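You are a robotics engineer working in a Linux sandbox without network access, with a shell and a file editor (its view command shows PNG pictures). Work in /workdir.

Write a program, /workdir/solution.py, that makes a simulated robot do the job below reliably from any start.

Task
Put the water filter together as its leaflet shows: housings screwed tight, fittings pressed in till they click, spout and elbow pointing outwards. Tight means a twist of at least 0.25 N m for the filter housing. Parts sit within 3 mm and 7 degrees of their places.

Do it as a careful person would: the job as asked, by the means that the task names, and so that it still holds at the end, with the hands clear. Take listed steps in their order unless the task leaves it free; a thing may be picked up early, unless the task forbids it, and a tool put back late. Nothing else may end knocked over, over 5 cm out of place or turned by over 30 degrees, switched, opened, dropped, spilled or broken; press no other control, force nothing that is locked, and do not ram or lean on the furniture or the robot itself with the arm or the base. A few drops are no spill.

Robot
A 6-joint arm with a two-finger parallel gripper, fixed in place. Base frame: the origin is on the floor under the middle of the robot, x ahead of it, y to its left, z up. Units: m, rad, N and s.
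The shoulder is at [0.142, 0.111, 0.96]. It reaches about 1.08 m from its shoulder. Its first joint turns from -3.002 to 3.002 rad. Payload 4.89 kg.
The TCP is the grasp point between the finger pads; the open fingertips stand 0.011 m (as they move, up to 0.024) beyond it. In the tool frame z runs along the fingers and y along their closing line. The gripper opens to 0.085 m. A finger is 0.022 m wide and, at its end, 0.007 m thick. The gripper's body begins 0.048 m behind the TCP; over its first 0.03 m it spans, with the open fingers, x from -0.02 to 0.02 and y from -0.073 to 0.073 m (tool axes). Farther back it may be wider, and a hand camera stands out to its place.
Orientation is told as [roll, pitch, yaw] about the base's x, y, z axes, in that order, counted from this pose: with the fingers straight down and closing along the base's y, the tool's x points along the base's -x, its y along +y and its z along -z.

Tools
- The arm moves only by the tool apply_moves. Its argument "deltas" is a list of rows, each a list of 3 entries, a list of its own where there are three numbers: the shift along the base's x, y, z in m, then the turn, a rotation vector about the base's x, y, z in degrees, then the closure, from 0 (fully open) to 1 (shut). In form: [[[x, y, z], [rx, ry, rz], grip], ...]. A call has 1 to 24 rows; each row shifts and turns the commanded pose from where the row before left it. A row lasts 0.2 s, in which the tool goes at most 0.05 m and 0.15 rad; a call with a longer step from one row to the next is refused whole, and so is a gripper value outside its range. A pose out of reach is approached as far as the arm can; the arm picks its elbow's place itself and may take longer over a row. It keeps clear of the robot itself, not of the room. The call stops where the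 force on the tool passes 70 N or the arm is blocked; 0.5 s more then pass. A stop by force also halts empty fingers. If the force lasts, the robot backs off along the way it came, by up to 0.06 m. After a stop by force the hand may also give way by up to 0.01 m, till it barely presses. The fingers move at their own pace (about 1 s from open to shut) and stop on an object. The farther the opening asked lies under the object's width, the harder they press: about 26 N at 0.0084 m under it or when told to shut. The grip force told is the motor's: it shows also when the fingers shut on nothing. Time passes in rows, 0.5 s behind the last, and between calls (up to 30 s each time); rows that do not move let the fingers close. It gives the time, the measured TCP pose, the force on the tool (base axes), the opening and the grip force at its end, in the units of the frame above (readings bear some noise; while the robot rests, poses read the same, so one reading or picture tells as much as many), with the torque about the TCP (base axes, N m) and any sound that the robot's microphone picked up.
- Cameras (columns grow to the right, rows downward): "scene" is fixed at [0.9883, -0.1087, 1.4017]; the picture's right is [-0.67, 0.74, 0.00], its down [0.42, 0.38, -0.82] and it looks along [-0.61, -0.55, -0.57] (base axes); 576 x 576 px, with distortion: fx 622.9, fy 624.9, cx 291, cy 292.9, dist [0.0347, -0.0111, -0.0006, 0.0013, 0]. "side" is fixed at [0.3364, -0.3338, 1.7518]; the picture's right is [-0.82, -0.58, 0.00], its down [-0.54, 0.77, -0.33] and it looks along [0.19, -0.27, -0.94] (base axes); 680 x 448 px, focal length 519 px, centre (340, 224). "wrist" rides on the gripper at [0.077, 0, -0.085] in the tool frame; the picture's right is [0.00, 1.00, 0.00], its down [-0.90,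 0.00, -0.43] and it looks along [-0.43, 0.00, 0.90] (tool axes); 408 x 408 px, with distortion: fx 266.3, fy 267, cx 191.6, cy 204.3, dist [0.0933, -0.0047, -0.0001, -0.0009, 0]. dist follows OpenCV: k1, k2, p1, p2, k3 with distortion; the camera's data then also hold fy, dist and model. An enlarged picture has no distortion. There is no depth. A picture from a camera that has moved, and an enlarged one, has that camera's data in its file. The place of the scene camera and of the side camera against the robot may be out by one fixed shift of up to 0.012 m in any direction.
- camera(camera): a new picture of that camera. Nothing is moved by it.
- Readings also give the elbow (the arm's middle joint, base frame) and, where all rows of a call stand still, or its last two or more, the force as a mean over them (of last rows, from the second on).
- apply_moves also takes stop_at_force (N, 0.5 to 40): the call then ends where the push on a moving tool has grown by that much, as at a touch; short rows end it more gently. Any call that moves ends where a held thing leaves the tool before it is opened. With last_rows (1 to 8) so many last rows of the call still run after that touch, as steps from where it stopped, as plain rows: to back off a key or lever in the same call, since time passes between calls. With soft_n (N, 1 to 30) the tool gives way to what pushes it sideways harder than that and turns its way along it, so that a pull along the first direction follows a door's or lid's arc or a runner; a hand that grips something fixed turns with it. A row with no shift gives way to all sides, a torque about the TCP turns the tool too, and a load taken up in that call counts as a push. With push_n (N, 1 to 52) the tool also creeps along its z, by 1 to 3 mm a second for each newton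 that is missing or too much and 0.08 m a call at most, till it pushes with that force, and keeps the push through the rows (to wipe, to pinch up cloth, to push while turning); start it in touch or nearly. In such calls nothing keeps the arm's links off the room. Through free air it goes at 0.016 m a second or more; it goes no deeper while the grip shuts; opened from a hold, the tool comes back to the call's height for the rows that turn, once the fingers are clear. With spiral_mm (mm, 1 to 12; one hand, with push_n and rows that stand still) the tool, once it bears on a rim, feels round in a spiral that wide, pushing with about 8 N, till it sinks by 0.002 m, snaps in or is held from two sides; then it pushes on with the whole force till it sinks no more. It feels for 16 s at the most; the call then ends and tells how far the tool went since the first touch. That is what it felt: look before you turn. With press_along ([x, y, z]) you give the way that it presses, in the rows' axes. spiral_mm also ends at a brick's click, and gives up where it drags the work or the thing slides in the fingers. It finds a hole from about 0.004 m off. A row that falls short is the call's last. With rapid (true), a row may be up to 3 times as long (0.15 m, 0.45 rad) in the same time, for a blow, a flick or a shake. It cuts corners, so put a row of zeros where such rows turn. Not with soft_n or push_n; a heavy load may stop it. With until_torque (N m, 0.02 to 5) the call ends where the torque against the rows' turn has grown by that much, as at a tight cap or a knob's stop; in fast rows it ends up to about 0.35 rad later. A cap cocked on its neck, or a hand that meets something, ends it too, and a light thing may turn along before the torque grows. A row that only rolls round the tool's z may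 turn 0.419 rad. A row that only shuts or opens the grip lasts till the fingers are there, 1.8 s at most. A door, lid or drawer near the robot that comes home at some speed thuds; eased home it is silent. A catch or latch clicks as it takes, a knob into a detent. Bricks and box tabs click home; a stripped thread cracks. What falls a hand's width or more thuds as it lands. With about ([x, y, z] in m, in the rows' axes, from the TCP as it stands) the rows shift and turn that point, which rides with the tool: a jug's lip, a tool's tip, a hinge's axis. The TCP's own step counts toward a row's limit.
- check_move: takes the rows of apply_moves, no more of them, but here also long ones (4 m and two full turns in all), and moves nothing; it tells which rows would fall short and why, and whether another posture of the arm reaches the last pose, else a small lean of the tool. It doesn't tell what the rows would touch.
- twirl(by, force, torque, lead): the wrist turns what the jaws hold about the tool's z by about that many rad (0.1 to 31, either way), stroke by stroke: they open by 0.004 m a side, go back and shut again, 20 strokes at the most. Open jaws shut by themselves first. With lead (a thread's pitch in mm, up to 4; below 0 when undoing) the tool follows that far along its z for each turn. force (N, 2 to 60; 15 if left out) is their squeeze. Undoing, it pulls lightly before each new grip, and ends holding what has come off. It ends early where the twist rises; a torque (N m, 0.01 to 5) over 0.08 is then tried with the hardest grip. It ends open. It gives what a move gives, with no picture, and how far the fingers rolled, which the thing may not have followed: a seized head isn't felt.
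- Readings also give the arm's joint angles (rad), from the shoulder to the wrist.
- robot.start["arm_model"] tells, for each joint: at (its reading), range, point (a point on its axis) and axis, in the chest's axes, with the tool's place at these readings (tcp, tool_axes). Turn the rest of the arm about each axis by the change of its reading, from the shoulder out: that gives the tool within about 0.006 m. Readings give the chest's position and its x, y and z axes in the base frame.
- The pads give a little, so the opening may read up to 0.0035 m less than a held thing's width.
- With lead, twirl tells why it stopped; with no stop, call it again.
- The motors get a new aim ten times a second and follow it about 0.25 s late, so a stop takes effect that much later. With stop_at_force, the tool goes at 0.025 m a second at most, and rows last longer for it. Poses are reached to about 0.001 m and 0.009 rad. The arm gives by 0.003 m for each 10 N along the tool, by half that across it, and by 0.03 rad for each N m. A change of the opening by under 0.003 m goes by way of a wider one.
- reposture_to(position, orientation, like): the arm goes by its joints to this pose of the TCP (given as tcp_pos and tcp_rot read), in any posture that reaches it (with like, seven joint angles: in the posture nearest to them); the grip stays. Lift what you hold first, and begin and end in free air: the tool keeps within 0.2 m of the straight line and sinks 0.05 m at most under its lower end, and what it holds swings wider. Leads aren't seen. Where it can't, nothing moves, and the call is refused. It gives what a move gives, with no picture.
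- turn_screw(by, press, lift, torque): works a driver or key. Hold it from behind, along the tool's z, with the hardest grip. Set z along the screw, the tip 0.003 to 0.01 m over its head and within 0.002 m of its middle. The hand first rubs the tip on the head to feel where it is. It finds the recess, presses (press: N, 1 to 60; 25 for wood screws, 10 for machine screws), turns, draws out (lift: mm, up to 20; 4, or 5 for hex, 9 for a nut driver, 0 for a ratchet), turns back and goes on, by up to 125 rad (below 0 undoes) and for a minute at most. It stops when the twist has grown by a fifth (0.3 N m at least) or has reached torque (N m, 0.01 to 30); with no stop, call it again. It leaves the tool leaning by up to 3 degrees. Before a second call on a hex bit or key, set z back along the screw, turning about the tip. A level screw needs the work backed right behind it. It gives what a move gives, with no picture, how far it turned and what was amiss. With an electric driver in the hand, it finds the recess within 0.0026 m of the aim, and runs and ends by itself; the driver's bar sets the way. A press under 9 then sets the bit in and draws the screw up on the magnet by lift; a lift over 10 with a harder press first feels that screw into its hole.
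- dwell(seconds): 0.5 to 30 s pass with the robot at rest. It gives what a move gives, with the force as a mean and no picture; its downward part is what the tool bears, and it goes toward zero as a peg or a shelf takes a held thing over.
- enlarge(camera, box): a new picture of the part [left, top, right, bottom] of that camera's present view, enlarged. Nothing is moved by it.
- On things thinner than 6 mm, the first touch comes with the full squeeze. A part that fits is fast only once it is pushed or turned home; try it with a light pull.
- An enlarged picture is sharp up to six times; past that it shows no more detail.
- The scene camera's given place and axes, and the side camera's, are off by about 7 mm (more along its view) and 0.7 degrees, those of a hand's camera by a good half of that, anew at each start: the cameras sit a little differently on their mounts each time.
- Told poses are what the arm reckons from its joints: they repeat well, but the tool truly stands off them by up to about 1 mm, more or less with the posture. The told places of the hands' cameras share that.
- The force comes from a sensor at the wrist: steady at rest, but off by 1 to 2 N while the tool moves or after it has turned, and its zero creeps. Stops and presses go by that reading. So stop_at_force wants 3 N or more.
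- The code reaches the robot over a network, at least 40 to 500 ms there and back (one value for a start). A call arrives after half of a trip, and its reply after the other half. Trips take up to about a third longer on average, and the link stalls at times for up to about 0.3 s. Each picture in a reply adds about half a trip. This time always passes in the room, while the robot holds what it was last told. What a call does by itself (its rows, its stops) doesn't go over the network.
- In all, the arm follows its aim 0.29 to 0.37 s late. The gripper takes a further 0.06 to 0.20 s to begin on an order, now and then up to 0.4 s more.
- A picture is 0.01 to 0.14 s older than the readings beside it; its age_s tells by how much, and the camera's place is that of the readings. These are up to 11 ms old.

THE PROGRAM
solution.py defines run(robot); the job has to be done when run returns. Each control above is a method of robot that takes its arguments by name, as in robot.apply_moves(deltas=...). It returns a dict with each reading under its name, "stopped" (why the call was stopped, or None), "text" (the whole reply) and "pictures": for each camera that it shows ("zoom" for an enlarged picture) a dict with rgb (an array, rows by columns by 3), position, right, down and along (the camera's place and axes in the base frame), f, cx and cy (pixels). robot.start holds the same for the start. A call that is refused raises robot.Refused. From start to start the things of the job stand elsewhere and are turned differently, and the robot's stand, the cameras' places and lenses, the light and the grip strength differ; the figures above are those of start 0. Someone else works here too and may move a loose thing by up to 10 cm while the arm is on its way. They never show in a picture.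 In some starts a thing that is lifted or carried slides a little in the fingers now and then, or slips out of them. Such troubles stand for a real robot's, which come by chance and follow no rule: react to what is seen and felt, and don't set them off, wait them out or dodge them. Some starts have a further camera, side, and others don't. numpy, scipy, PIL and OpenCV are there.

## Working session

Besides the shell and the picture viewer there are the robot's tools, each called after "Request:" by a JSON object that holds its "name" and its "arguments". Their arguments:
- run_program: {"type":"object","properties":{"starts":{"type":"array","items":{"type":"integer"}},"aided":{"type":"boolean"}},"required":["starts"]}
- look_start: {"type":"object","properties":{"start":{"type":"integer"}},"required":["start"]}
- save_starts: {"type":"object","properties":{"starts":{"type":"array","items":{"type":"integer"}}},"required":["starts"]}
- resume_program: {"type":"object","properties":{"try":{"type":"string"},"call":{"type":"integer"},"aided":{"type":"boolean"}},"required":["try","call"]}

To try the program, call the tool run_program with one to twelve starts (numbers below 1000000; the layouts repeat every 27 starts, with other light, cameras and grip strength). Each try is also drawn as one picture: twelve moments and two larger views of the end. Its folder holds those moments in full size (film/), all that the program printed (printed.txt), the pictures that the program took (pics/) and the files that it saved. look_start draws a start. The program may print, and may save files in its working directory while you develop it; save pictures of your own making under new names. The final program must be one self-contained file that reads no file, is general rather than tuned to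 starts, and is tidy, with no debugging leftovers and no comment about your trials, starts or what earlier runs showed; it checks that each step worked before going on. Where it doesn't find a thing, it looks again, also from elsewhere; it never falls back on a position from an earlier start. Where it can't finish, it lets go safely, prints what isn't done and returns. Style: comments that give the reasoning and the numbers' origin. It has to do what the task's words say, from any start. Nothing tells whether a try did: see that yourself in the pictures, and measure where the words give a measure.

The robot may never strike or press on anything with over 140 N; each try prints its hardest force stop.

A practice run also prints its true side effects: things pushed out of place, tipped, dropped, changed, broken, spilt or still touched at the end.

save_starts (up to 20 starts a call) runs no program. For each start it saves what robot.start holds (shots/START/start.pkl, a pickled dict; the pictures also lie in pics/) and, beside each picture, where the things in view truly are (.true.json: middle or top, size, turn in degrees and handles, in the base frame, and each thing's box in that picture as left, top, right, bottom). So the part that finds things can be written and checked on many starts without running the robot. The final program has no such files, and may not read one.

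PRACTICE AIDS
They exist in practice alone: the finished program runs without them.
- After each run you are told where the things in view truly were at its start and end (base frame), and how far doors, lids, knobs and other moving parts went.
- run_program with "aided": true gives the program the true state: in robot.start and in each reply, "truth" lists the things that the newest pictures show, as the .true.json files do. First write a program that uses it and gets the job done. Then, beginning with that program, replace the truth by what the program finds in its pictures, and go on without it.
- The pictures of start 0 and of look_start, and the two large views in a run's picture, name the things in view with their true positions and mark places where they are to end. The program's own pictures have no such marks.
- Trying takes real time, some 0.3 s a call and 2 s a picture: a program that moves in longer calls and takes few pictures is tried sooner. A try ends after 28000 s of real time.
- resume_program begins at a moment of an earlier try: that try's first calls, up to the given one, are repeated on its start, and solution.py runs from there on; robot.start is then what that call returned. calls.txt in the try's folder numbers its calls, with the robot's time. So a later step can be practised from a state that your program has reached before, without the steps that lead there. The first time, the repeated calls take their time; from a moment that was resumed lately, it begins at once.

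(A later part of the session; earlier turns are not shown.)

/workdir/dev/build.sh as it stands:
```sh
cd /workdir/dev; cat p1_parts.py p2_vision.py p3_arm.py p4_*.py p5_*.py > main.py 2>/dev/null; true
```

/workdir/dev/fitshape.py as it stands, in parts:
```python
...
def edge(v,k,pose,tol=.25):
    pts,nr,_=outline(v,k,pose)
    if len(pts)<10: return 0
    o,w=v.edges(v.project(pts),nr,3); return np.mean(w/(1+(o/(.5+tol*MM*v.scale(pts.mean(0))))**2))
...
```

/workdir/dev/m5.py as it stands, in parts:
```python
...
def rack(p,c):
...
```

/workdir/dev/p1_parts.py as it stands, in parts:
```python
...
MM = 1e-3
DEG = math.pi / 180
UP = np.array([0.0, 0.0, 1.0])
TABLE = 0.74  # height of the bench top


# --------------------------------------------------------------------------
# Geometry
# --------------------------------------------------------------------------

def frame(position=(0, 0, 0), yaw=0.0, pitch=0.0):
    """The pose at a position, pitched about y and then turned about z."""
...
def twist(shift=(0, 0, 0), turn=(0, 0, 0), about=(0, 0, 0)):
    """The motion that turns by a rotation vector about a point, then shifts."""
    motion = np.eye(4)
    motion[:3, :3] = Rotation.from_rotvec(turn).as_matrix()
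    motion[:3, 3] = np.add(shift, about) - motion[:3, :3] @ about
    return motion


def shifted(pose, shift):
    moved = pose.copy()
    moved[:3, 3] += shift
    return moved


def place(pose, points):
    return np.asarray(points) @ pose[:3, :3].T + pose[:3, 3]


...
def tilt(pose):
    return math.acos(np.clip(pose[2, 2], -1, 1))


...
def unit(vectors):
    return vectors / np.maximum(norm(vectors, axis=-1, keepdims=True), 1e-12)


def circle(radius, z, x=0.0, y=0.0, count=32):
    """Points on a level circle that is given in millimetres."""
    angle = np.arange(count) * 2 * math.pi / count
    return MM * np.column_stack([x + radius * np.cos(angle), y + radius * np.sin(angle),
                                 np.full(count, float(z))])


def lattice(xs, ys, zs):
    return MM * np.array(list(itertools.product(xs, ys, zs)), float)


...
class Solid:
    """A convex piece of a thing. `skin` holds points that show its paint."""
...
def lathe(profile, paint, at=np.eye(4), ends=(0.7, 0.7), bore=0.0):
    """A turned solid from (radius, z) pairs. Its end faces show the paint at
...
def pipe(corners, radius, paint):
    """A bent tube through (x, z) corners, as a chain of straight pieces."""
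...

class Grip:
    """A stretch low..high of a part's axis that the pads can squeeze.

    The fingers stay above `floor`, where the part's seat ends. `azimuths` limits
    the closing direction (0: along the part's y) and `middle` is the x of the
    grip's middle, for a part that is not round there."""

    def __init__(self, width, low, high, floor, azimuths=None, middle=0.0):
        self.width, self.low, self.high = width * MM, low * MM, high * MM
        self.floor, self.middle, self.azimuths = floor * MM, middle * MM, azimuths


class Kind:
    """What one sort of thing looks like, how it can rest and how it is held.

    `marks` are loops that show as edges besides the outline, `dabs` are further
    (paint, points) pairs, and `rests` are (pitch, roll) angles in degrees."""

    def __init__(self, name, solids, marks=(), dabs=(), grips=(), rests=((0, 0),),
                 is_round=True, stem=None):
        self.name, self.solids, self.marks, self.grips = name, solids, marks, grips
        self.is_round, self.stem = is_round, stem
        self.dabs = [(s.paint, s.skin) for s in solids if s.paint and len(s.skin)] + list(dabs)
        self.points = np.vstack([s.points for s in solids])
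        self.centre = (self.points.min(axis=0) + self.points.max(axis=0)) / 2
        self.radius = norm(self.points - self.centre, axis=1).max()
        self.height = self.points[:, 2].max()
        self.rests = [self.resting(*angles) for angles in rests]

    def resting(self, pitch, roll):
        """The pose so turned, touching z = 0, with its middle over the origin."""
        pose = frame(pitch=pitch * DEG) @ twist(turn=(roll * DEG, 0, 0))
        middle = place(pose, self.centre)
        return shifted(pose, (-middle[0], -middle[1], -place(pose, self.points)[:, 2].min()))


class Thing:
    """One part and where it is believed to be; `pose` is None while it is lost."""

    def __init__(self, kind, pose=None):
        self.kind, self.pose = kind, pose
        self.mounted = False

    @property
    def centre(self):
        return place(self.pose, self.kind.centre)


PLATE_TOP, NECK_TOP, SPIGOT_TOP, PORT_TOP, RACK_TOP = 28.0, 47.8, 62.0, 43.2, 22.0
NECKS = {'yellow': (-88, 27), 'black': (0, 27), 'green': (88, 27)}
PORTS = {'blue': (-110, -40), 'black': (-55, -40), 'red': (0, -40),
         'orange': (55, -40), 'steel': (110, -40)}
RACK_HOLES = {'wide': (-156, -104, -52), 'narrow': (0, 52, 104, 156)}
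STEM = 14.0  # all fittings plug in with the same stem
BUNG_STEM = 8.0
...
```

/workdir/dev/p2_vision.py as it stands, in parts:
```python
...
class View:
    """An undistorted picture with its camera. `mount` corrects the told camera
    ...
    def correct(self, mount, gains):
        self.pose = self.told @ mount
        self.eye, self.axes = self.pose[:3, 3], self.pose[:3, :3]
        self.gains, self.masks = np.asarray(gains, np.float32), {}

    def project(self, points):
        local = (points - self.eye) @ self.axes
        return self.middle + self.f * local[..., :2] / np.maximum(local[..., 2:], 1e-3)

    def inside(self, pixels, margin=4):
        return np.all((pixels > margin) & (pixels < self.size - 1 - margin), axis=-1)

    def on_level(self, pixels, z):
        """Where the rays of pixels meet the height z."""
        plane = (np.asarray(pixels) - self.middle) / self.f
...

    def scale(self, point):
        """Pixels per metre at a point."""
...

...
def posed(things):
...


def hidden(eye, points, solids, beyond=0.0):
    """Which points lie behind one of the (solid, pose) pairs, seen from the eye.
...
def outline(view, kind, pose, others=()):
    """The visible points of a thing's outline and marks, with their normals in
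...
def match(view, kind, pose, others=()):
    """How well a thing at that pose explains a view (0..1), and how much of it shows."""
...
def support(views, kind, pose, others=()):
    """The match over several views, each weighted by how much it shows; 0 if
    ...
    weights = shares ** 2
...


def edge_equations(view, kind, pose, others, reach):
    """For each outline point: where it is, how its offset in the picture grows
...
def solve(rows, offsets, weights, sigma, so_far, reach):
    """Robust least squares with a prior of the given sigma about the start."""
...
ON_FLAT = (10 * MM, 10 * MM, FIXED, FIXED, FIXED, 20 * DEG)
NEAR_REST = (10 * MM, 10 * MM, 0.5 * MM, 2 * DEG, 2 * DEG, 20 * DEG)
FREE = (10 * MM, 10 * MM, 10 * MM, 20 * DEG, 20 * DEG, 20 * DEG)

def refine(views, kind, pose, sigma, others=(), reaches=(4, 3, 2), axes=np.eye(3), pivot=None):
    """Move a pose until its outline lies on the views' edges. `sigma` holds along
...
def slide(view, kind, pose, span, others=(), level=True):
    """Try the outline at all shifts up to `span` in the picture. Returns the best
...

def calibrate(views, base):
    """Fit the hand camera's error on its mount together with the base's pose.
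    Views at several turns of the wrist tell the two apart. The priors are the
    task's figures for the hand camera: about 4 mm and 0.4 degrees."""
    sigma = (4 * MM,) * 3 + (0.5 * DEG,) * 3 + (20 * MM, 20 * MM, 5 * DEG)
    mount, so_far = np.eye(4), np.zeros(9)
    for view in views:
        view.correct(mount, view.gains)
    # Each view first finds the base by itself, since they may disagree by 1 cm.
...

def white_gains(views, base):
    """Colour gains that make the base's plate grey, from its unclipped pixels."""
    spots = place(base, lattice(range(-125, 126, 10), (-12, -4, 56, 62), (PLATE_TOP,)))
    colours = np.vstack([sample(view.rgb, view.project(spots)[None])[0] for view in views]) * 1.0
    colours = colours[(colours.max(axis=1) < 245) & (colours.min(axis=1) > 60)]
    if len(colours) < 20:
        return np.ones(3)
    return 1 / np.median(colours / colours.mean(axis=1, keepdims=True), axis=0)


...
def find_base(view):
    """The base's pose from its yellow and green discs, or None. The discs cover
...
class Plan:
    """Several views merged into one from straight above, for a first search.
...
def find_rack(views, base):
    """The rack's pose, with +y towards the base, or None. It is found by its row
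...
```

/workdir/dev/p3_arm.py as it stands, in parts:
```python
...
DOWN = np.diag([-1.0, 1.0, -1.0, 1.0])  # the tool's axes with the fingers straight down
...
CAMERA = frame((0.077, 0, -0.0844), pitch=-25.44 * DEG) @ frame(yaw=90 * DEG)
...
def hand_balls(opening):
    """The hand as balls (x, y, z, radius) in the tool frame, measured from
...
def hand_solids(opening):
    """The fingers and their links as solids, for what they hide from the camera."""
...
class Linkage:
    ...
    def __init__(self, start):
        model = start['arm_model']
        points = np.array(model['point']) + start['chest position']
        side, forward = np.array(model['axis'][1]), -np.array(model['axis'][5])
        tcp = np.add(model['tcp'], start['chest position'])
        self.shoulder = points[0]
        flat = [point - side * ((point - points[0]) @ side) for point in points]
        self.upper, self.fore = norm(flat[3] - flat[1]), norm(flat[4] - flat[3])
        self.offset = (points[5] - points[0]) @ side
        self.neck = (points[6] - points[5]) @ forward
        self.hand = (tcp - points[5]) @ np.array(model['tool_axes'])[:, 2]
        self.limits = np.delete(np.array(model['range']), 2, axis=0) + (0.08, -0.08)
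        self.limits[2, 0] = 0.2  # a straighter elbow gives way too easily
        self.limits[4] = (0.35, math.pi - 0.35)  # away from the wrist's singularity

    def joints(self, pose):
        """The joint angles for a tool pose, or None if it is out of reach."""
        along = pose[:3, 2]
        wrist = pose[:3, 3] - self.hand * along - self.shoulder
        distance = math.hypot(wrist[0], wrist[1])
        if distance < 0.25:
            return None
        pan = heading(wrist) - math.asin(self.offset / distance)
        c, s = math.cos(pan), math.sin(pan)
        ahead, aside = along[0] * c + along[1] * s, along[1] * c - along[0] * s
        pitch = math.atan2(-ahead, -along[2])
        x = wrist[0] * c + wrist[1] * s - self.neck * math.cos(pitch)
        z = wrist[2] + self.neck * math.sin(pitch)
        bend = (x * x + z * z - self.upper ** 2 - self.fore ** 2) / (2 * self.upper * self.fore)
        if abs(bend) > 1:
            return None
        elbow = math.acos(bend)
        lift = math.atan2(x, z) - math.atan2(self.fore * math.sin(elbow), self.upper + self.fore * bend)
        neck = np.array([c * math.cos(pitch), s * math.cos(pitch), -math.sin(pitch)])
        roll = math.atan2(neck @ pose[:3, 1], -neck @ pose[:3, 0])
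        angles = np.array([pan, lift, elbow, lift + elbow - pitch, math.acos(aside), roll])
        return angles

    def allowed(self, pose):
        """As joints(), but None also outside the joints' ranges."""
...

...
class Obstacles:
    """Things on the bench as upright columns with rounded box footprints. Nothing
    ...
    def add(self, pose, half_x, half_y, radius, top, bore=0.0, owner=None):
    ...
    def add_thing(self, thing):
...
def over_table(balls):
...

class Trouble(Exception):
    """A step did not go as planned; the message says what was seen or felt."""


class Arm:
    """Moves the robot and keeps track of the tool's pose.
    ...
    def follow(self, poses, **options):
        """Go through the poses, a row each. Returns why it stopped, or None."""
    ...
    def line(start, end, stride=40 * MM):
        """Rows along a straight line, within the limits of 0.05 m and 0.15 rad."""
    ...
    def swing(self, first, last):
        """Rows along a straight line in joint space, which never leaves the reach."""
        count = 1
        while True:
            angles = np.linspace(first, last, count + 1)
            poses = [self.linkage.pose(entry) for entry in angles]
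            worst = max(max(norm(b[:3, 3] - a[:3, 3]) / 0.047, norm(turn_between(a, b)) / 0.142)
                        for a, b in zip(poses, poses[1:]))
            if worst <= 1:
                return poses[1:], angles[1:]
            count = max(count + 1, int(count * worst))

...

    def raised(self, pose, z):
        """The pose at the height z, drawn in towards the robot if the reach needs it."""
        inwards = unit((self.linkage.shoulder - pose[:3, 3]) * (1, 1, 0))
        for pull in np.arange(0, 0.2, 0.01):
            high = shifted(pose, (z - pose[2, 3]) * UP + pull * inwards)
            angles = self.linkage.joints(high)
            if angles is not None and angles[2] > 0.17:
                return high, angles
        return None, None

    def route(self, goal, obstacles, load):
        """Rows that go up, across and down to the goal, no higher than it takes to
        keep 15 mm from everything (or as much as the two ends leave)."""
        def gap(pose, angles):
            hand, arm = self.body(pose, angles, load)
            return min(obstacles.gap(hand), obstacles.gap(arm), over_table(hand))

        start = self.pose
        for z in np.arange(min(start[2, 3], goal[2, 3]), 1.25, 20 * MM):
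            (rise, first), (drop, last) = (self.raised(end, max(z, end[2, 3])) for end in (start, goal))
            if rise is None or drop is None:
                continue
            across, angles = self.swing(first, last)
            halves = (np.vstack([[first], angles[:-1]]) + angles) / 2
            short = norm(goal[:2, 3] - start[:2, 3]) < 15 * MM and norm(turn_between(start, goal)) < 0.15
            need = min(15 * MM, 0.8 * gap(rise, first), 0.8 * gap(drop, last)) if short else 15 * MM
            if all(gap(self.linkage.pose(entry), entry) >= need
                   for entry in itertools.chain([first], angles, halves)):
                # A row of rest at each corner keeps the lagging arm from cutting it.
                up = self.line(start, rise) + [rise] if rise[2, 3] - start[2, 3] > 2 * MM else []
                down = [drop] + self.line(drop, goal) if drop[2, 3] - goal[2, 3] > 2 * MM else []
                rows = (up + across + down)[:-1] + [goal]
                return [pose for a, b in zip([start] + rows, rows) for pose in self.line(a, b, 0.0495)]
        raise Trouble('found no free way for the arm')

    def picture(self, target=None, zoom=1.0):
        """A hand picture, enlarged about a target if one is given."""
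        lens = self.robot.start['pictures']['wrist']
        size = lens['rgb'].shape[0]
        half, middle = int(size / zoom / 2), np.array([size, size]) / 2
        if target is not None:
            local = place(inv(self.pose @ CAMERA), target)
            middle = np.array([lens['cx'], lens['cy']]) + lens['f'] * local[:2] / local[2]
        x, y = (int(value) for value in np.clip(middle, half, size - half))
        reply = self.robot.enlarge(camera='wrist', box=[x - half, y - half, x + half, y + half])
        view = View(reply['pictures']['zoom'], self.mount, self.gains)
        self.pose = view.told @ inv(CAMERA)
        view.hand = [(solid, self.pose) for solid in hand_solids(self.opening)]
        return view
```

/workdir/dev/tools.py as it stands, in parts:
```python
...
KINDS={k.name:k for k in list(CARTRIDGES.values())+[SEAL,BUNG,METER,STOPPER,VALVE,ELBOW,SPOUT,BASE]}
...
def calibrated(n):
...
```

View /workdir/m.png

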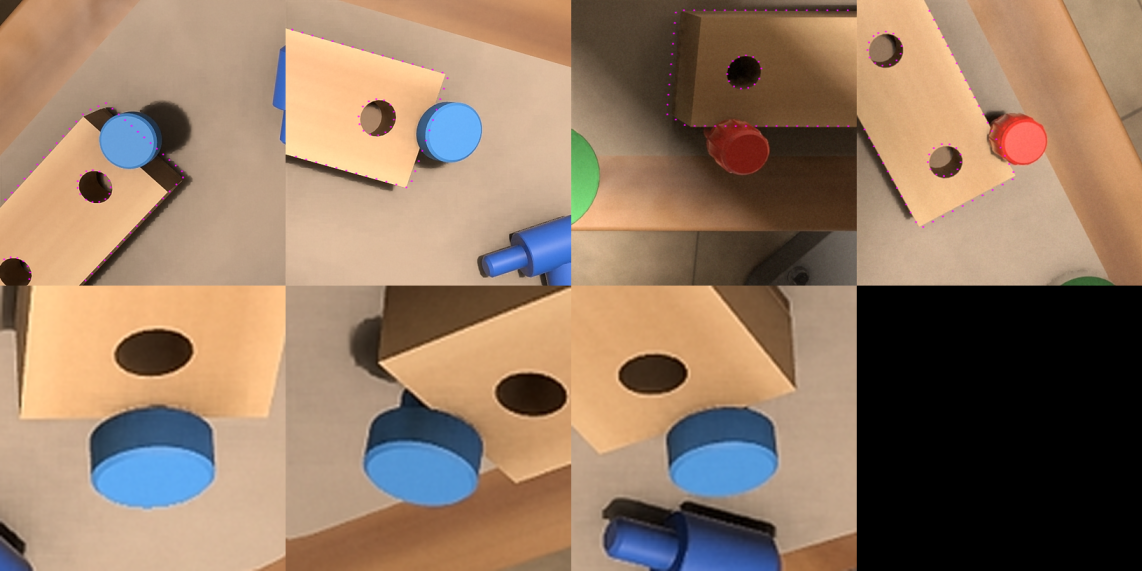

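```bash
cd /workdir
python3 - <<'EOF'
s=open('dev/p1_parts.py').read()
i=s.index('class Grip:'); j=s.index('class Kind:')
s=s[:i]+'''class Grip:
    """A stretch low..high of a part's axis that the pads can squeeze.

    For a part that is not round there, `azimuths` limits the closing direction
    (0: along the part's y) and `middle` is the x half-way between the pads."""

    def __init__(self, width, low, high, azimuths=range(0, 360, 15), middle=0.0):
        self.width, self.low, self.high = width * MM, low * MM, high * MM
        self.middle, self.azimuths = middle * MM, azimuths


'''+s[j:]
s=s.replace('''    (paint, points) pairs, and `rests` are (pitch, roll) angles in degrees."""
''','''    (paint, points) pairs, `rests` are (pitch, roll) angles in degrees, and `stem`
    is the length of the part's plug."""
''').replace("is_round=True, stem=None):","is_round=True, stem=0.0):").replace("self.is_round, self.stem = is_round, stem\n","self.is_round, self.stem = is_round, stem * MM\n")
s=s.replace('''        return shifted(pose, (-middle[0], -middle[1], -place(pose, self.points)[:, 2].min()))
''','''        return shifted(pose, (-middle[0], -middle[1], -place(pose, self.points)[:, 2].min()))

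    @cached_property
    def balls(self):
        """Points all over the thing, as balls of no radius, for clearance checks."""
        points = np.vstack([points for solid in self.solids
                            for points in (solid.points[::3], solid.skin, solid.points[-1:])])
        return np.column_stack([points, np.zeros(len(points))])
''')
s=s.replace('''        return place(self.pose, self.kind.centre)

''','''        return place(self.pose, self.kind.centre)

    @property
    def heights(self):
        """The z of its lowest and its highest point."""
        z = place(self.pose, self.kind.points)[:, 2]
        return z.min(), z.max()

''')
i=s.index('PLATE_TOP, NECK_TOP')
s=s[:i]+'''PLATE_TOP, NECK_TOP, SPIGOT_TOP, PORT_TOP = 28.0, 47.8, 62.0, 43.2
RACK_TOP, BLOCK_TOP, CARTRIDGE_TOP = 21.0, 30.0, 98.0
NECKS = {'yellow': (-88, 27), 'black': (0, 27), 'green': (88, 27)}
PORTS = {'blue': (-110, -40), 'black': (-55, -40), 'red': (0, -40),
         'orange': (55, -40), 'steel': (110, -40)}
WIDE_HOLES, NARROW_HOLES = (-156, -104, -52), (0, 52, 104, 156)  # x along the rack
STEM, BUNG_STEM = 14.2, 9.0  # all fittings plug in with the same stem
STANDING, ON_SIDE, ON_HEAD = (0, 0), (90, 0), (180, 0)
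ON_FLANKS = [(0, 90), (0, -90)]


def at_mm(x, y, z=0.0, yaw=0.0):
    return frame((x * MM, y * MM, z * MM), yaw)


def stem(paint):
    return lathe([(3.7, 0), (4.6, 1), (4.6, STEM)], paint, ends=(0, 0))


def plank(half_x, half_y, top):
    return Solid(lattice((-half_x, half_x), (-half_y, half_y), (0, top)), 'wood',
                 lattice((-0.8 * half_x, half_x / 6, 0.8 * half_x), (-0.7 * half_y, 0.7 * half_y), (top,)))


def top_edge(half_x, half_y, top):
    return lattice((-half_x, half_x), (-half_y, half_y), (top,))[[0, 1, 3, 2]]


def make_base():
    solids = [Solid(lattice((-135, 135), (-68, 68), (0, PLATE_TOP - 0.5)), 'white',
                    lattice((-125, -44, 44, 125), (0, 55), (PLATE_TOP,)))]
    marks, dabs = [], []
    for paint, (x, y) in NECKS.items():
        solids.append(lathe([(23.2, PLATE_TOP), (23.2, 46), (21.5, NECK_TOP - 0.3)],
                            None, at_mm(x, y)))
        solids.append(lathe([(6, NECK_TOP), (6, 60), (4, SPIGOT_TOP)], None, at_mm(x, y)))
        marks.append(circle(18.25, NECK_TOP - 0.3, x, y))
        dabs.append((paint, circle(13, NECK_TOP, x, y, 8)))
    for paint, (x, y) in PORTS.items():
        solids.append(lathe([(10.25, PLATE_TOP), (10.25, PORT_TOP)], paint, at_mm(x, y), (0, 0.8)))
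    return Kind('filter base', solids, marks, dabs)


def make_cartridge(name, paint):
    body = lathe([(19, 0), (19, CARTRIDGE_TOP)], paint)
    marks = [circle(19, 9), circle(19, 89), circle(6.5, CARTRIDGE_TOP)]
    return Kind(name, [body], marks, grips=[Grip(38, 68, 96)], rests=[STANDING, ON_SIDE])


BASE = make_base()
RACK = Kind('rack', [plank(175, 22, RACK_TOP)],
            [top_edge(175, 22, RACK_TOP)] + [circle(6.5, RACK_TOP, x) for x in WIDE_HOLES]
            + [circle(5.2, RACK_TOP, x) for x in NARROW_HOLES])
BLOCK = Kind('spout block', [plank(37.5, 30, BLOCK_TOP)], [top_edge(37.5, 30, BLOCK_TOP)],
             is_round=False)
# The next job's board of upright rods stands close beside the mat.
RODS = Kind('board of rods',
            [plank(55, 84, 22)] + [lathe([(6, 22), (6, top)], paint, at_mm(x, y), (0, 0))
                                   for x in (-30, 30) for y, top, paint in
                                   ((-60, 134, 'green'), (0, 134, 'green'), (60, 174, None))],
            [top_edge(55, 84, 22)], is_round=False)
CARTRIDGES = {'yellow': make_cartridge('sediment cartridge', 'yellow'),
              'black': make_cartridge('carbon cartridge', 'black'),
              'green': make_cartridge('mineral cartridge', 'green')}
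SEAL = Kind('seal', [lathe([(27.3, 0), (27.3, 5.5)], 'red', ends=(0.93, 0.93), bore=23.4)],
            [circle(23.4, 5.5)], grips=[Grip(54.5, 0, 6)])
BUNG = Kind('bung', [lathe([(5.1, 0), (6, 1), (6, BUNG_STEM)], 'sky'),
                     lathe([(10, BUNG_STEM), (11, 10), (11, 18), (10, 19)], 'sky', ends=(0.8, 0.7))],
            grips=[Grip(21.8, 10, 18)], rests=[STANDING, (62, 0), ON_HEAD], stem=BUNG_STEM)
HOUSING = Kind('housing', [lathe([(27.5, 0), (27.5, 12.5)], None),
                           lathe([(27.8, 12.5), (27.8, 121.3)], 'glass', ends=(0, 0)),
                           lathe([(28.6, 121.3), (28.6, 133.8), (25.5, 137)], 'white', ends=(0, 0.7))],
               [circle(27.5, 12.5), circle(28.6, 121.3), circle(25.5, 137)],
               grips=[Grip(56.3, 116, 134)], rests=[STANDING, ON_SIDE])
METER = Kind('pressure meter',
             [stem(None), lathe([(8, STEM), (8, 20.5)], None),
              lathe([(12, 20.5), (16.5, 24.7), (16.5, 38), (14.7, 39)], 'black', ends=(0, 0))],
             [circle(14.7, 39)], [('white', circle(8, 39.1, count=8))],
             [Grip(33, 24.7, 38)], [STANDING, ON_SIDE, (62, 0), ON_HEAD], stem=STEM)
STOPPER = Kind('flush stopper',
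               [stem('red'), lathe([(8, STEM), (9.3, 16.3), (9.3, 30.5), (8, 32)], 'red')],
               grips=[Grip(18.4, 16.3, 30.5)], rests=[STANDING, ON_SIDE, ON_HEAD], stem=STEM)
VALVE = Kind('valve',
             [stem('orange'), lathe([(11.8, STEM), (13.8, 16), (13.8, 31.7), (11.7, 34)], 'orange')],
             grips=[Grip(27, 16, 31.7)], rests=[STANDING, ON_SIDE, ON_HEAD], stem=STEM)
# The elbow's arm and the spout's bow point along their +x.
ARM_AXIS = frame((0, 0, 30.3 * MM), pitch=90 * DEG)
ELBOW = Kind('inlet elbow',
             [stem('blue'), lathe([(9.45, STEM), (9.45, 37.4), (6.3, 40.6)], 'blue'),
              lathe([(8, 5), (8, 25.8)], 'blue', ARM_AXIS, (0, 0)),
              lathe([(6.6, 25.8), (6.6, 29)], None, ARM_AXIS)],
             grips=[Grip(19, 16, 37, (0, 180)), Grip(37.5, 24, 36.5, (90, 270), 9.3)],
             rests=[STANDING, ON_HEAD] + ON_FLANKS, is_round=False, stem=STEM)
BOW = [(0, 47), (0, 156.5), (9.5, 172), (23, 180.5), (51, 180.5), (65, 174), (71.5, 160.5), (70.5, 139)]
SPOUT = Kind('spout', [stem(None), lathe([(10, STEM), (10, 45), (8, 47)], 'steel', ends=(0, 0))]
             + pipe(BOW, 6, 'steel'),
             grips=[Grip(12, 134, 158), Grip(12, 95, 120)],
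             rests=[STANDING] + ON_FLANKS, is_round=False, stem=STEM)
'''
open('dev/p1_parts.py','w').write(s)

s=open('dev/p2_vision.py').read()
s=s.replace('''NEAR_REST = (10 * MM, 10 * MM, 0.5 * MM, 2 * DEG, 2 * DEG, 20 * DEG)
''','''PROPPED = (10 * MM, 10 * MM, 3 * MM, 10 * DEG, 10 * DEG, 20 * DEG)
''')
i=s.index('def calibrate('); j=s.index('def white_gains')
s=s[:i]+'''def calibrate(views, base, others=()):
    """Fit the hand camera's error on its mount together with the base's pose.
    Views at several turns of the wrist tell the two apart. The priors are the
    task's figures for the hand camera: about 4 mm, more along its view, and
    0.4 degrees."""
    sigma = (4 * MM, 4 * MM, 8 * MM) + (0.5 * DEG,) * 3 + (20 * MM, 20 * MM, 5 * DEG)
    mount, so_far, sightings = np.eye(4), np.zeros(9), []
    # Each view first finds the base by itself, since they may disagree by 1 cm.
    for view in views:
        seen_at = refine([view], BASE, slide(view, BASE, base, 15 * MM, others)[1], FREE, others,
                         (6, 4, 3, 2))
        score, share = match(view, BASE, seen_at, others)
        if score > 0.4 and share > 0.4:
            sightings.append((view, inv(view.pose) @ seen_at))
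    if len(sightings) < 3:
        raise Trouble('saw too little of the base to calibrate the camera')
    for number, reach in enumerate((8, 8, 3, 2, 2)):
        rows, offsets, weights = [], [], []
        for view, from_camera in sightings:
            view.correct(mount, view.gains)
            seen_at = view.pose @ from_camera if number < 2 else base
            points, gradient, offset, weight = edge_equations(view, BASE, seen_at, others, min(reach, 3))
            wanted = place(base @ inv(seen_at), points)
            offsets.append(offset + np.sum(gradient * (points - wanted), axis=1))
            weights.append(weight)
            rows.append(np.hstack([-gradient @ view.axes,
                                   -np.cross(points - view.eye, gradient) @ view.axes,
                                   gradient[:, :2], np.cross(points - base[:3, 3], gradient)[:, 2:]]))
        change = solve(np.vstack(rows), np.concatenate(offsets), np.concatenate(weights),
                       sigma, so_far, reach)
        so_far += change
        mount = mount @ twist(change[:3], change[3:6])
        base = twist((*change[6:8], 0), (0, 0, change[8]), base[:3, 3]) @ base
    return mount, base


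'''+s[j:]
open('dev/p2_vision.py','w').write(s)

s=open('dev/p3_arm.py').read()
s=s.replace('''class Trouble(Exception):
    """A step did not go as planned; the message says what was seen or felt."""


''','')
s=s.replace('''        self.limits[2, 0] = 0.2  #''','''        self.limits[0] = (-1.9, 1.95)  # beyond, check_move reports the robot's own body
        self.limits[2, 0] = 0.2  #''')
s=s.replace('''            return None
        return angles

    def skeleton''','''            return None
        # The upper arm meets the body when it leans back, the sooner the more it is turned left.
        return angles if angles[1] > -0.42 + 0.22 * max(0.0, angles[0]) else None

    def skeleton''').replace('''        angles = np.array([pan, lift, elbow, lift + elbow - pitch, math.acos(aside), roll])
        return angles
''','''        return np.array([pan, lift, elbow, lift + elbow - pitch, math.acos(aside), roll])
''')
i=s.index('    def raised('); j=s.index('    def picture(')
s=s[:i]+'''    def raised(self, pose, z):
        """The pose at the height z and its joint angles, moved in or out as far as
        the arm's reach needs it."""
        inwards = unit((self.linkage.shoulder - pose[:3, 3]) * (1, 1, 0))
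        for pull in sorted(np.arange(-15, 21) * 10 * MM, key=abs):
            high = shifted(pose, (z - pose[2, 3]) * UP + pull * inwards)
            angles = self.linkage.joints(high)
            if angles is not None and angles[2] > 0.17 and angles[1] > -0.44 + 0.22 * max(0.0, angles[0]):
                return high, angles
        return None, None

    def route(self, goal, obstacles, load, wary=None):
        """Rows that go up, across and down to the goal, no higher than it takes to
        keep 15 mm from everything, or None. `wary` holds further obstacles that
        count only on the way across."""
        def gap(pose, *sets):
            angles = self.linkage.joints(pose)
            if angles is None:
                return -1.0
            hand, arm = self.body(pose, angles, load)
            return min(over_table(hand), *(found.gap(balls) for found in sets for balls in (hand, arm)))

        def upright_or_free(low, high):
            return (norm((high - low)[:2, 3]) < 1 * MM
                    or all(gap(pose, obstacles) > min(8 * MM, gap(low, obstacles))
                           for pose in self.line(low, high, 15 * MM)))

        start = self.pose
        for z in np.arange(min(start[2, 3], goal[2, 3]), 1.25, 15 * MM):
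            (rise, first), (drop, last) = (self.raised(end, max(z, end[2, 3])) for end in (start, goal))
            if rise is None or drop is None:
                continue
            across = self.swing(first, last)
            checks = [rise, drop] + [self.linkage.pose(angles)
                                     for angles in np.linspace(first, last, 2 * len(across) + 1)]
            if (all(gap(pose, obstacles, wary or obstacles) >= 15 * MM for pose in checks)
                    and upright_or_free(start, rise) and upright_or_free(goal, drop)):
                # Rows of rest keep the lagging arm from cutting corners, and let it settle.
                up = self.line(start, rise) + [rise] if rise[2, 3] - start[2, 3] > 2 * MM else []
                down = [drop] + self.line(drop, goal) if drop[2, 3] - goal[2, 3] > 2 * MM else []
                rows = (up + across + down)[:-1] + [goal] * 3
                return [pose for a, b in zip([start] + rows, rows) for pose in self.line(a, b, 0.0495)]
        return None

'''+s[j:]
s=s.replace('''            angles = np.linspace(first, last, count + 1)
            poses = [self.linkage.pose(entry) for entry in angles]''','''            poses = [self.linkage.pose(angles) for angles in np.linspace(first, last, count + 1)]''').replace("return poses[1:], angles[1:]","return poses[1:]")
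open('dev/p3_arm.py','w').write(s)
s=open('dev/p1_parts.py').read()
s=s.replace('''TABLE = 0.74  # height of the bench top
''','''TABLE = 0.74  # height of the bench top


class Trouble(Exception):
    """A step did not go as planned; the message says what was seen or felt."""
''')
open('dev/p1_parts.py','w').write(s)
EOF
cat > dev/p4_a_bench.py <<'EOF'


# --------------------------------------------------------------------------
# The bench: where everything is
# --------------------------------------------------------------------------

# The loose things, tall ones first since they hide the others.
LOOSE = [HOUSING] * 3 + list(CARTRIDGES.values()) + [BLOCK, SPOUT, METER, VALVE, STOPPER, ELBOW] \
    + [BUNG] * 3 + [SEAL] * 3
TALLEST = 0.215  # the spout in its block
MOVED_BY = 0.10  # how far someone else may move a loose thing
# The workplace in the rack's frame (mm), with +y towards the base. First the spots
# to look at, which cover the mat and its rim, then what stands round the mat as
# (x range, y range, top): the leaning leaflets as steps, and the other jobs' things.
SURVEY = ((-330, 50), (-330, 280), (-50, 300), (230, 280), (230, 50), (-50, 30))
RODS_AT = (-388, 198)
FURNITURE = ([((-900, 900), (385 + 20 * k, 700), 40 + 40 * k) for k in range(7)]
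             + [((-900, -470), (-80, 700), 70), ((-455, -405), (15, 75), 22), ((410, 900), (-80, 700), 170)])
# A true thing's support is over 0.5 in nearly all views, a false one's under 0.4.
FOUND, GONE = 0.42, 0.25


class Bench:
    """Keeps the poses of the fixtures and of all loose things up to date."""

    def __init__(self, arm):
        self.arm = arm
        self.base, self.rack, self.rods = Thing(BASE), Thing(RACK), Thing(RODS)
        self.things = [Thing(kind) for kind in LOOSE]
        self.block = self.things[LOOSE.index(BLOCK)]
        self.held = None
        self.surveyed = False
        self.refuted = []  # (kind, spot) where a close look showed no such thing

    def known(self, without=()):
        return [thing for thing in [self.base, self.rack, self.rods] + self.things
                if thing.pose is not None and thing is not self.held and thing not in without]

    def lost(self):
        return [thing for thing in self.things if thing.pose is None]

    def loose(self):
        return [thing for thing in self.known() if thing in self.things and not thing.mounted]

    # ---- Moving about

    def obstacles(self, without=()):
        """All that the hand has to avoid. Until the bench has been surveyed, that
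        is a blanket as high as the tallest part."""
        found = Obstacles()
        if not self.surveyed:
            found.add(frame(), 1.5, 1.5, 0, TABLE + TALLEST)
        for thing in self.known(without):
            found.add_thing(thing)
        if self.rack.pose is not None:
            for (x0, x1), (y0, y1), top in FURNITURE:
                found.add(self.rack.pose @ at_mm((x0 + x1) / 2, (y0 + y1) / 2),
                          (x1 - x0) / 2 * MM, (y1 - y0) / 2 * MM, 0, TABLE + top * MM)
        return found

    def whereabouts(self):
        """Where the loose things could be by now if someone has moved them."""
        found = Obstacles()
        for thing in self.loose():
            if thing.kind is not SPOUT:
                found.add(frame(thing.centre), 0, 0, MOVED_BY + 30 * MM, thing.heights[1])
        for thing in self.lost():
            found.add(frame(), 1.5, 1.5, 0, TABLE + min(thing.kind.height, HOUSING.height))
        return found

    def way(self, pose, load=None):
        """Rows to a pose, if possible above all that may have been moved, or None."""
        load = hand_balls(self.arm.opening) if load is None else load
        obstacles = self.obstacles()
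        return (self.arm.route(pose, obstacles, load, self.whereabouts())
                or self.arm.route(pose, obstacles, load))

    def go(self, pose, load=None):
        rows = self.way(pose, load)
        stopped = self.arm.follow(rows) if rows else 'found no free way for the arm'
        if stopped:
            raise Trouble(stopped)

    def viewpoints(self, target, distance, slant, unlike):
        """Free tool poses that show a target from that distance, best first. The
        line of sight should be `slant` off the vertical, and the camera should be
        turned otherwise than in the views `unlike`."""
        now = self.arm.linkage.joints(self.arm.pose)
        ranked = []
        for yaw, pitch in itertools.product(range(0, 360, 15), (37, 25, 12, 0, -12, -25)):
            tool = frame(yaw=yaw * DEG, pitch=pitch * DEG) @ DOWN
            camera = tool @ CAMERA
            sight = camera[:3, :3] @ unit(np.array([0, -0.2, 1]))  # clear of the fingers
            tool = shifted(tool, target - distance * sight - camera[:3, 3])
            angles = self.arm.linkage.allowed(tool)
            if angles is not None:
                alike = sum(max(0, 0.35 + 0.65 * camera[:3, 0] @ view.axes[:, 0]) ** 2 for view in unlike)
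                cost = (abs(math.acos(-sight[2]) - slant) + 0.4 * alike
                        + (0.05 * np.abs(angles - now).max() if now is not None else 0))
                ranked.append((cost, len(ranked), tool, angles))
        obstacles, hand = self.obstacles(), hand_balls(self.arm.opening)
        for _, _, tool, angles in sorted(ranked):
            balls = np.vstack(self.arm.body(tool, angles, hand))
            if min(obstacles.gap(balls), over_table(balls)) > 20 * MM:
                yield tool

    def look(self, target, distance, span=None, slant=0.0, unlike=(), at=None):
        """A picture of a target, `span` wide if that is given, from where most of the
        thing `at` shows. Where no viewpoint is free, it is taken from farther off."""
        others = self.cover(target, [at])
        for least, far in itertools.product((0.7, 0), distance * np.array([1, 1.2, 1.45, 1.75, 2.1])):
            for tool in itertools.islice(self.viewpoints(target, far, slant, unlike), 40):
                if at and 1 - hidden((tool @ CAMERA)[:3, 3], place(at.pose, at.kind.balls[:, :3]),
                                     others).mean() < least:
                    continue
                if self.way(tool):
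                    self.go(tool)
                    return self.arm.picture(target, span)
        raise Trouble('found no viewpoint')

    # ---- The first look round

    def guess_base(self):
        """Where the fixed cameras see the base, or else the spot they are aimed at."""
        pictures = self.arm.robot.start['pictures']
        views = [View(pictures[name]) for name in ('scene', 'side') if name in pictures]
        for view in views:
            pose = find_base(view)
            if pose is not None:
                return pose[:3, 3]
        return views[0].on_level(views[0].middle, TABLE)

    def find_fixtures(self):
        """Find the base and the rack from high up; returns the views taken."""
        guess = self.guess_base()
        for spot in np.vstack([guess, guess + circle(200, 0, count=6)]):
            views = [self.look(spot, 0.48)]
            self.base.pose = find_base(views[0])
            if self.base.pose is not None:
                break
        else:
            raise Trouble('found no filter base')
        for _ in range(4):
            views.append(self.look(self.base.pose[:3, 3], 0.48, unlike=views))
            self.rack.pose = find_rack(views, self.base.pose)
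            if self.rack.pose is not None:
                return views
        raise Trouble('found no rack')

    def survey_views(self, shift=(0, 0), distance=0.40):
        views = []
        for spot in np.add(SURVEY, shift):
            views.append(self.look(place(self.rack.pose, (*spot * MM, 0)), distance, unlike=views[-1:]))
        return views

    def tune_camera(self, views):
        arm = self.arm
        arm.mount, self.base.pose = calibrate(views, self.base.pose, posed(self.loose()))
        for view in views:
            view.correct(arm.mount, view.gains)
        arm.gains = white_gains(views, self.base.pose)
        for view in views:
            view.correct(arm.mount, arm.gains)
        self.rack.pose = refine(views, RACK, self.rack.pose, ON_FLAT, posed(self.loose()), (8, 5, 3, 2))

    def explore(self):
        """Find everything, and calibrate the hand camera on the base."""
        views = self.find_fixtures() + self.survey_views()
        self.tune_camera(views)
        usual = self.rack.pose @ at_mm(*RODS_AT)
        score, self.rods.pose = self.weigh(views, RODS, usual, span=50 * MM)
        if score < GONE:
            self.rods.pose = usual
        self.search(self.whole_plan(views))
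        self.surveyed = all(thing.kind is not SPOUT for thing in self.lost())
        # Views from nearer by tell a shift of the camera from a tilt.
        near = []
        for _ in range(3):
            near.append(self.look(self.base.centre, 0.22, slant=15 * DEG, unlike=near))
        self.tune_camera(views + near)

    # ---- Finding things

    def cover(self, spot, without=()):
        """The solids that may hide something at a spot."""
        return posed(thing for thing in self.known(without)
                     if norm((thing.centre - spot)[:2]) < 0.12 + thing.kind.radius)

    def weigh(self, views, kind, seed, without=(), sigma=ON_FLAT, span=4 * MM):
        """The support for a thing near a seed pose and its fitted pose, from the
        views that show it best."""
        middle = place(seed, kind.centre)
        others = self.cover(middle, without)
        shares = [outline(view, kind, seed, others)[2] * view.scale(middle) ** 0.3
                  if view.inside(view.project(middle), -20) else 0 for view in views]
        chosen = [views[index] for index in np.argsort(shares)[::-1][:4] if shares[index] > 0.4 * max(shares)]
        if not chosen:
            return 0.0, seed
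        pose = slide(chosen[0], kind, seed, span, others)[1]
        pose = refine(chosen, kind, pose, sigma, others, (6, 4, 3, 2))
        return support(chosen, kind, pose, others)[0], pose

    def lodgings(self, kind, pose):
        """The poses in which a thing that seems to rest there on the bench may truly
        be: on the bench, on a fixture, or hung by its shoulder in a hole or on an edge."""
        pose = shifted(pose, (TABLE - place(pose, kind.points)[:, 2].min()) * UP)
        for fixture in self.known([thing for thing in self.things if thing is not self.block]):
            half_x, half_y, top = fixture.kind.solids[0].points.max(axis=0)
            x, y, _ = place(inv(fixture.pose), place(pose, kind.centre))
            outside = max(abs(x) - half_x, abs(y) - half_y)
            if outside > 12 * MM or fixture.kind is kind:
                continue
            if kind is BLOCK or fixture is self.base and any(
                    math.hypot(x / MM - u, y / MM - v) < radius
                    for sites, radius in ((NECKS, 24), (PORTS, 13)) for u, v in sites.values()):
                return []
            lifts = [0.0] * (outside > -4 * MM) + [top] * (outside < 4 * MM)
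            if kind.stem and tilt(pose) < 0.1 and (outside > 0 or fixture is not self.base):
                lifts.append(top - kind.stem)
            return [shifted(pose, lift * UP) for lift in lifts]
        return [pose]

    def candidates(self, plan, kind, count, without=()):
        """(support, pose) of the likeliest things of a kind in a plan, best first."""
        rests = range(kind is SPOUT, len(kind.rests))  # the spout cannot stand by itself
        seeds = [pose for rest in rests for seed in plan.seeds(kind, rest, count)
                 for pose in self.lodgings(kind, seed)]
        found = [self.weigh(plan.views, kind, seed, without) for seed in seeds]
        if kind is SPOUT and self.block.pose is not None:
            turns = [self.block.pose @ at_mm(0, 0, BLOCK_TOP - STEM, yaw * DEG) for yaw in range(0, 360, 8)]
            turns.sort(key=lambda pose: -sum(slide(view, kind, pose, 5 * MM)[0] for view in plan.views))
            found += [self.weigh(plan.views, kind, pose, without, LEANING, 0) for pose in turns[:5]]
        return sorted(found, key=lambda entry: -entry[0])

    def whole_plan(self, views):
        return Plan(views, self.rack.pose @ at_mm(-60, 170), 0.50, 0.28)

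    def taken(self, kind, pose):
        """Whether something else is known to be at a pose, or known not to be."""
        middle = place(pose, kind.centre)
        for thing in self.known([self.base, self.rack, self.rods]):
            nested = len({kind, thing.kind}) == 2 and {kind, thing.kind} & {SEAL, BLOCK, SPOUT}
            if not nested and norm(thing.centre - middle) < 0.45 * (kind.radius + thing.kind.radius):
                return True
        return any(other is kind and norm(spot - middle) < 12 * MM for other, spot in self.refuted)

    def search(self, plan):
        """Give the lost things the best places that a plan shows for them."""
        for kind in dict.fromkeys(thing.kind for thing in self.lost()):
            wanted = [thing for thing in self.lost() if thing.kind is kind]
            for score, pose in self.candidates(plan, kind, 3 + LOOSE.count(kind)):
                if wanted and score > FOUND and not self.taken(kind, pose):
                    wanted.pop().pose = pose

    def check(self, views):
        """Mark as lost the loose things that the views should show but do not."""
        for thing in self.loose():
            others = self.cover(thing.centre, [thing])
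            showing = [view for view in views if view.inside(view.project(thing.centre))
                       and outline(view, thing.kind, thing.pose, others)[2] > 0.6]
            if showing and self.weigh(showing, thing.kind, thing.pose, [thing])[0] < GONE:
                thing.was_at, thing.pose = thing.centre, None

    def recover(self):
        """Find whatever is lost: about its last place, then all over the bench,
        then from other viewpoints. A fall may have upset the neighbours too."""
        for thing in self.lost():
            if thing.pose is None and thing.was_at is not None:
                spot, views = np.append(thing.was_at[:2], TABLE), []
                for _ in range(2):
                    views.append(self.look(spot, 0.30, slant=12 * DEG, unlike=views))
                self.check(views)
                self.search(Plan(views, frame(spot), 0.17, 0.17))
        for shift, distance in (((0, 0), 0.40), ((-60, 40), 0.33), ((60, -50), 0.33)):
            if self.lost():
                views = self.survey_views(shift, distance)
                self.check(views)
                self.search(self.whole_plan(views))
        self.surveyed = True

    def study(self, thing):
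        """Get a thing's exact pose from two close-ups; True if it is still there."""
        kind, middle = thing.kind, thing.centre
        span, views = 2.6 * kind.radius + 40 * MM, []
        for _ in range(2):
            views.append(self.look(middle, 0.19 + kind.radius, span, 22 * DEG, views, at=thing))
        plan = Plan(views, frame((*middle[:2], thing.heights[0])), 0.5 * span, 0.5 * span, span / 110)
        found = [entry for entry in self.candidates(plan, kind, 2, [thing])
                 if norm(place(entry[1], kind.centre) - middle) < kind.radius + 10 * MM][:3]
        found.append(self.weigh(views, kind, thing.pose, [thing]))
        # It may also lean on something, if that explains the pictures clearly better.
        for _, pose in list(found):
            score, pose = self.weigh(views, kind, pose, [thing], LEANING if kind is SPOUT else PROPPED, 0)
            found.append((score - 0.06 * (kind is not SPOUT), pose))
        score, pose = max(found, key=lambda entry: entry[0])
        thing.was_at, thing.pose = middle, None
        if score > FOUND and not self.taken(kind, pose):
            thing.pose = pose
        return thing.pose is not None
EOF
python3 - <<'EOF'
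s=open('/workdir/dev/p2_vision.py').read()
s=s.replace("FREE = (10","LEANING = (3 * MM, 3 * MM, 0.5 * MM, 2 * DEG, 2 * DEG, 20 * DEG)\nFREE = (10")
open('/workdir/dev/p2_vision.py','w').write(s)
s=open('/workdir/dev/p1_parts.py').read()
s=s.replace("        self.mounted = False\n","        self.was_at, self.mounted = None, False\n")
open('/workdir/dev/p1_parts.py','w').write(s)
s=open('/workdir/dev/p3_arm.py').read()
i=s.index('    def picture(')
s=s[:i]+'''    def picture(self, target=None, span=None):
        """A hand picture: all of it, or `span` wide about a target."""
        lens = self.robot.start['pictures']['wrist']
        size = lens['rgb'].shape[0]
        half, middle = size // 2, np.array([size, size]) / 2
        if span is not None:
            local = place(inv(self.pose @ CAMERA @ self.mount), target)
            middle = np.array([lens['cx'], lens['cy']]) + lens['f'] * local[:2] / local[2]
            half = int(np.clip(lens['f'] * span / local[2], size / 6, size) / 2)
        x, y = (int(value) for value in np.clip(middle, half, size - half))
        reply = self.robot.enlarge(camera='wrist', box=[x - half, y - half, x + half, y + half])
        view = View(reply['pictures']['zoom'], self.mount, self.gains)
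        self.pose = view.told @ inv(CAMERA)
        view.hand = [(solid, self.pose) for solid in hand_solids(self.opening)]
        return view
'''
open('/workdir/dev/p3_arm.py','w').write(s)
EOF
sh dev/build.sh; cat > dev/t_search.py <<'EOF'
import sys; sys.path.insert(0,'/workdir/dev')
from tools import *
class A: pass
for n in map(int,sys.argv[1:]):
    V,base,T=calibrated(n); W=[v for v in V if v.f<300]
    for v in W: v.correct(np.eye(4),(1,1,1))
    b=Bench(A()); b.base.pose=find_base(W[0]); b.rack.pose=find_rack(W[:2],b.base.pose); t0=time.time()
    b.tune_camera(W)
    usual=b.rack.pose@at_mm(*RODS_AT); sc,b.rods.pose=b.weigh(W,RODS,usual,span=.05)
    log={}
    orig=b.candidates
    def cand(plan,kind,count,without=()):
        log[kind]=orig(plan,kind,count,without); return log[kind]
    b.candidates=cand
    b.search(b.whole_plan(W)); out=[]
    for k in dict.fromkeys(LOOSE):
        th=[t for t in b.things if t.kind is k]; s=''
        for t in th:
            if t.pose is None: s+='LOST(%.0f),'%(100*max([x for x,_ in log[k]],default=0)); continue
            s+='%.0f'%(100*[x for x,p in log[k] if p is t.pose][0])
            tr=[x for x in T if KINDS[x['name']] is k]
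            if tr:
                x=min(tr,key=lambda x:norm(t.centre-x['centre'])); d=norm(t.centre-x['centre'])
                if d>.004: s+='!d%.0f'%(d*1e3)
                if abs(tilt(t.pose)/DEG-x['tilt'])>15: s+='!t%.0f/%.0f'%(tilt(t.pose)/DEG,x['tilt'])
            s+=','
        bad=max([x for x,p in log[k] if all(t.pose is None or norm((place(p,k.centre)-t.centre)[:2])>.025 for t in th)],default=0)
        out.append(k.name.split()[0 if 'cartr' in k.name else -1][:4]+' '+s[:-1]+'|%.0f'%(100*bad))
    print(n,round(time.time()-t0),'s rods %.0f'%(100*sc),np.round(place(inv(usual),b.rods.pose[:3,3])[:2]*1e3),' '.join(out),flush=True)
    pickle.dump([t.pose for t in [b.base,b.rack,b.rods]+b.things],open(f'/workdir/dev/scene{n}.pkl','wb'))
EOF
export OMP_NUM_THREADS=1 OPENBLAS_NUM_THREADS=1; python3 dev/t_search.py 0 1 2 3 5 6 & python3 dev/t_search.py 8 9 10 11 14 15 > /tmp/b; wait; cat /tmp/b
```

```text
Traceback (most recent call last):
  File "/workdir/dev/t_search.py", line 15, in <module>
    b.search(b.whole_plan(W)); out=[]
    ~~~~~~~~^^^^^^^^^^^^^^^^^
  File "/workdir/dev/main.py", line 1373, in search
    for score, pose in self.candidates(plan, kind, 3 + LOOSE.count(kind)):
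                       ~~~~~~~~~~~~~~~^^^^^^^^^^^^^^^^^^^^^^^^^^^^^^^^^^^
  File "/workdir/dev/t_search.py", line 13, in cand
    log[kind]=orig(plan,kind,count,without); return log[kind]
              ~~~~^^^^^^^^^^^^^^^^^^^^^^^^^
  File "/workdir/dev/main.py", line 1349, in candidates
    for pose in self.lodgings(kind, seed)]
                ~~~~~~~~~~~~~^^^^^^^^^^^^
  File "/workdir/dev/main.py", line 1339, in lodgings
    lifts = [0.0] * (outside > -4 * MM) + [top] * (outside < 4 * MM)
            ~~~~~~^~~~~~~~~~~~~~~~~~~~~
TypeError: can't multiply sequence by non-int of type 'numpy.bool'
Traceback (most recent call last):
  File "/workdir/dev/t_search.py", line 15, in <module>
    b.search(b.whole_plan(W)); out=[]
    ~~~~~~~~^^^^^^^^^^^^^^^^^
  File "/workdir/dev/main.py", line 1373, in search
    for score, pose in self.candidates(plan, kind, 3 + LOOSE.count(kind)):
                       ~~~~~~~~~~~~~~~^^^^^^^^^^^^^^^^^^^^^^^^^^^^^^^^^^^
  File "/workdir/dev/t_search.py", line 13, in cand
    log[kind]=orig(plan,kind,count,without); return log[kind]
              ~~~~^^^^^^^^^^^^^^^^^^^^^^^^^
  File "/workdir/dev/main.py", line 1349, in candidates
    for pose in self.lodgings(kind, seed)]
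                ~~~~~~~~~~~~~^^^^^^^^^^^^
  File "/workdir/dev/main.py", line 1339, in lodgings
    lifts = [0.0] * (outside > -4 * MM) + [top] * (outside < 4 * MM)
            ~~~~~~^~~~~~~~~~~~~~~~~~~~~
TypeError: can't multiply sequence by non-int of type 'numpy.bool'
```

```bash
cd /workdir && python3 - <<'EOF'
s=open('dev/p4_a_bench.py').read()
s=s.replace("lifts = [0.0] * (outside > -4 * MM) + [top] * (outside < 4 * MM)","lifts = [lift for lift, may in ((0.0, outside > -4 * MM), (top, outside < 4 * MM)) if may]")
open('dev/p4_a_bench.py','w').write(s)
EOF
sh dev/build.sh; export OMP_NUM_THREADS=1 OPENBLAS_NUM_THREADS=1; python3 dev/t_search.py 0 1 2 3 5 6 & python3 dev/t_search.py 8 9 10 11 14 15 > /tmp/b; wait; cat /tmp/b
```

```text
0 19 s rods 40 [-4.  6.] hous 52,53,54|23 sedi 70|21 carb 72|34 mine 79|20 bloc 73|56 spou 60|43 mete 67|44 valv 70|44 stop 73|39 elbo 77|26 bung 68!t180/62,75,78|0 seal 64,73,80|0
1 18 s rods 48 [-2.  7.] hous 52,53,56|24 sedi 71|14 carb 73|27 mine 78|20 bloc 77|42 spou 71|31 mete 67|64 valv 48|31 stop 81|37 elbo 60|19 bung 72,72,76|0 seal 61,63,72|0
2 17 s rods 34 [-3.  7.] hous 43,50,60|35 sedi 58|22 carb 69|33 mine 71|19 bloc 73|28 spou 54|35 mete 59|44 valv LOST(40)|40 stop 68|40 elbo 68|36 bung 53,64,72|0 seal 56,63,67|0
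3 18 s rods 32 [-3.  8.] hous LOST(39),LOST(39),LOST(39)|39 sedi 62|13 carb 60|30 mine 58|16 bloc 59|28 spou 60|26 mete 55|48 valv LOST(31)|31 stop 50|37 elbo 45|25 bung 47,58,60|0 seal 54,59,62|0
5 18 s rods 28 [-4.  9.] hous LOST(42),LOST(42),LOST(42)|42 sedi 51|12 carb 54|30 mine 61|11 bloc 60|0 spou 45|25 mete 56|44 valv 50|35 stop 44!d595!t180/0|42 elbo 56!d17!t180/90|23 bung LOST(60),59,60|41 seal LOST(67),51,67|37
6 19 s rods 48 [-3.  7.] hous 60,62,66|23 sedi 68|11 carb 77|36 mine 81|20 bloc 71|32 spou 57|31 mete 59|59 valv 57|16 stop 65|37 elbo 81|50 bung 57!t180/0,58,66|0 seal 65,68,75|0
8 18 s rods 50 [  6. -11.] hous 54,57,57|26 sedi 81|12 carb 80|28 mine 80|14 bloc 67|39 spou 67|30 mete 75|52 valv 68|25 stop 70|50 elbo 76|0 bung 71,83,84|0 seal 66,75,75|0
9 18 s rods 46 [-2.  8.] hous 48,50,53|24 sedi 73|13 carb 72|39 mine 76|13 bloc 63|35 spou 47|28 mete 66|40 valv 62|32 stop 64|37 elbo 62|28 bung 72,72,75|0 seal 63,64,65|0
10 17 s rods 40 [-2.  8.] hous LOST(54),47,54|41 sedi 66|12 carb 66|35 mine 69|14 bloc 66|31 spou 67|27 mete 61|58 valv 64|23 stop 62|35 elbo 59|28 bung 60!t180/68,69,74|0 seal 58,65,73|0
11 18 s rods 45 [-3.  8.] hous 52,53,54|22 sedi 66|17 carb 74|22 mine 80|16 bloc 71|0 spou 51|28 mete 65|45 valv 50|49 stop 68|42 elbo 73|24 bung 75,82,84|0 seal 63,65,74|0
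14 18 s rods 35 [-3.  9.] hous 47,50,51|35 sedi 43|18 carb 62|24 mine 67|12 bloc 70|35 spou LOST(38)|38 mete 53|47 valv 42|24 stop 63|39 elbo 63|26 bung 48,65,66|0 seal 48,59,66|0
15 18 s rods 44 [-2.  8.] hous 53,54,59|19 sedi 65|16 carb 70|39 mine 77|21 bloc 71|18 spou 58|29 mete 66|61 valv 55|18 stop 76|39 elbo 76|23 bung 65,73,76|0 seal 61,73,75|0
```

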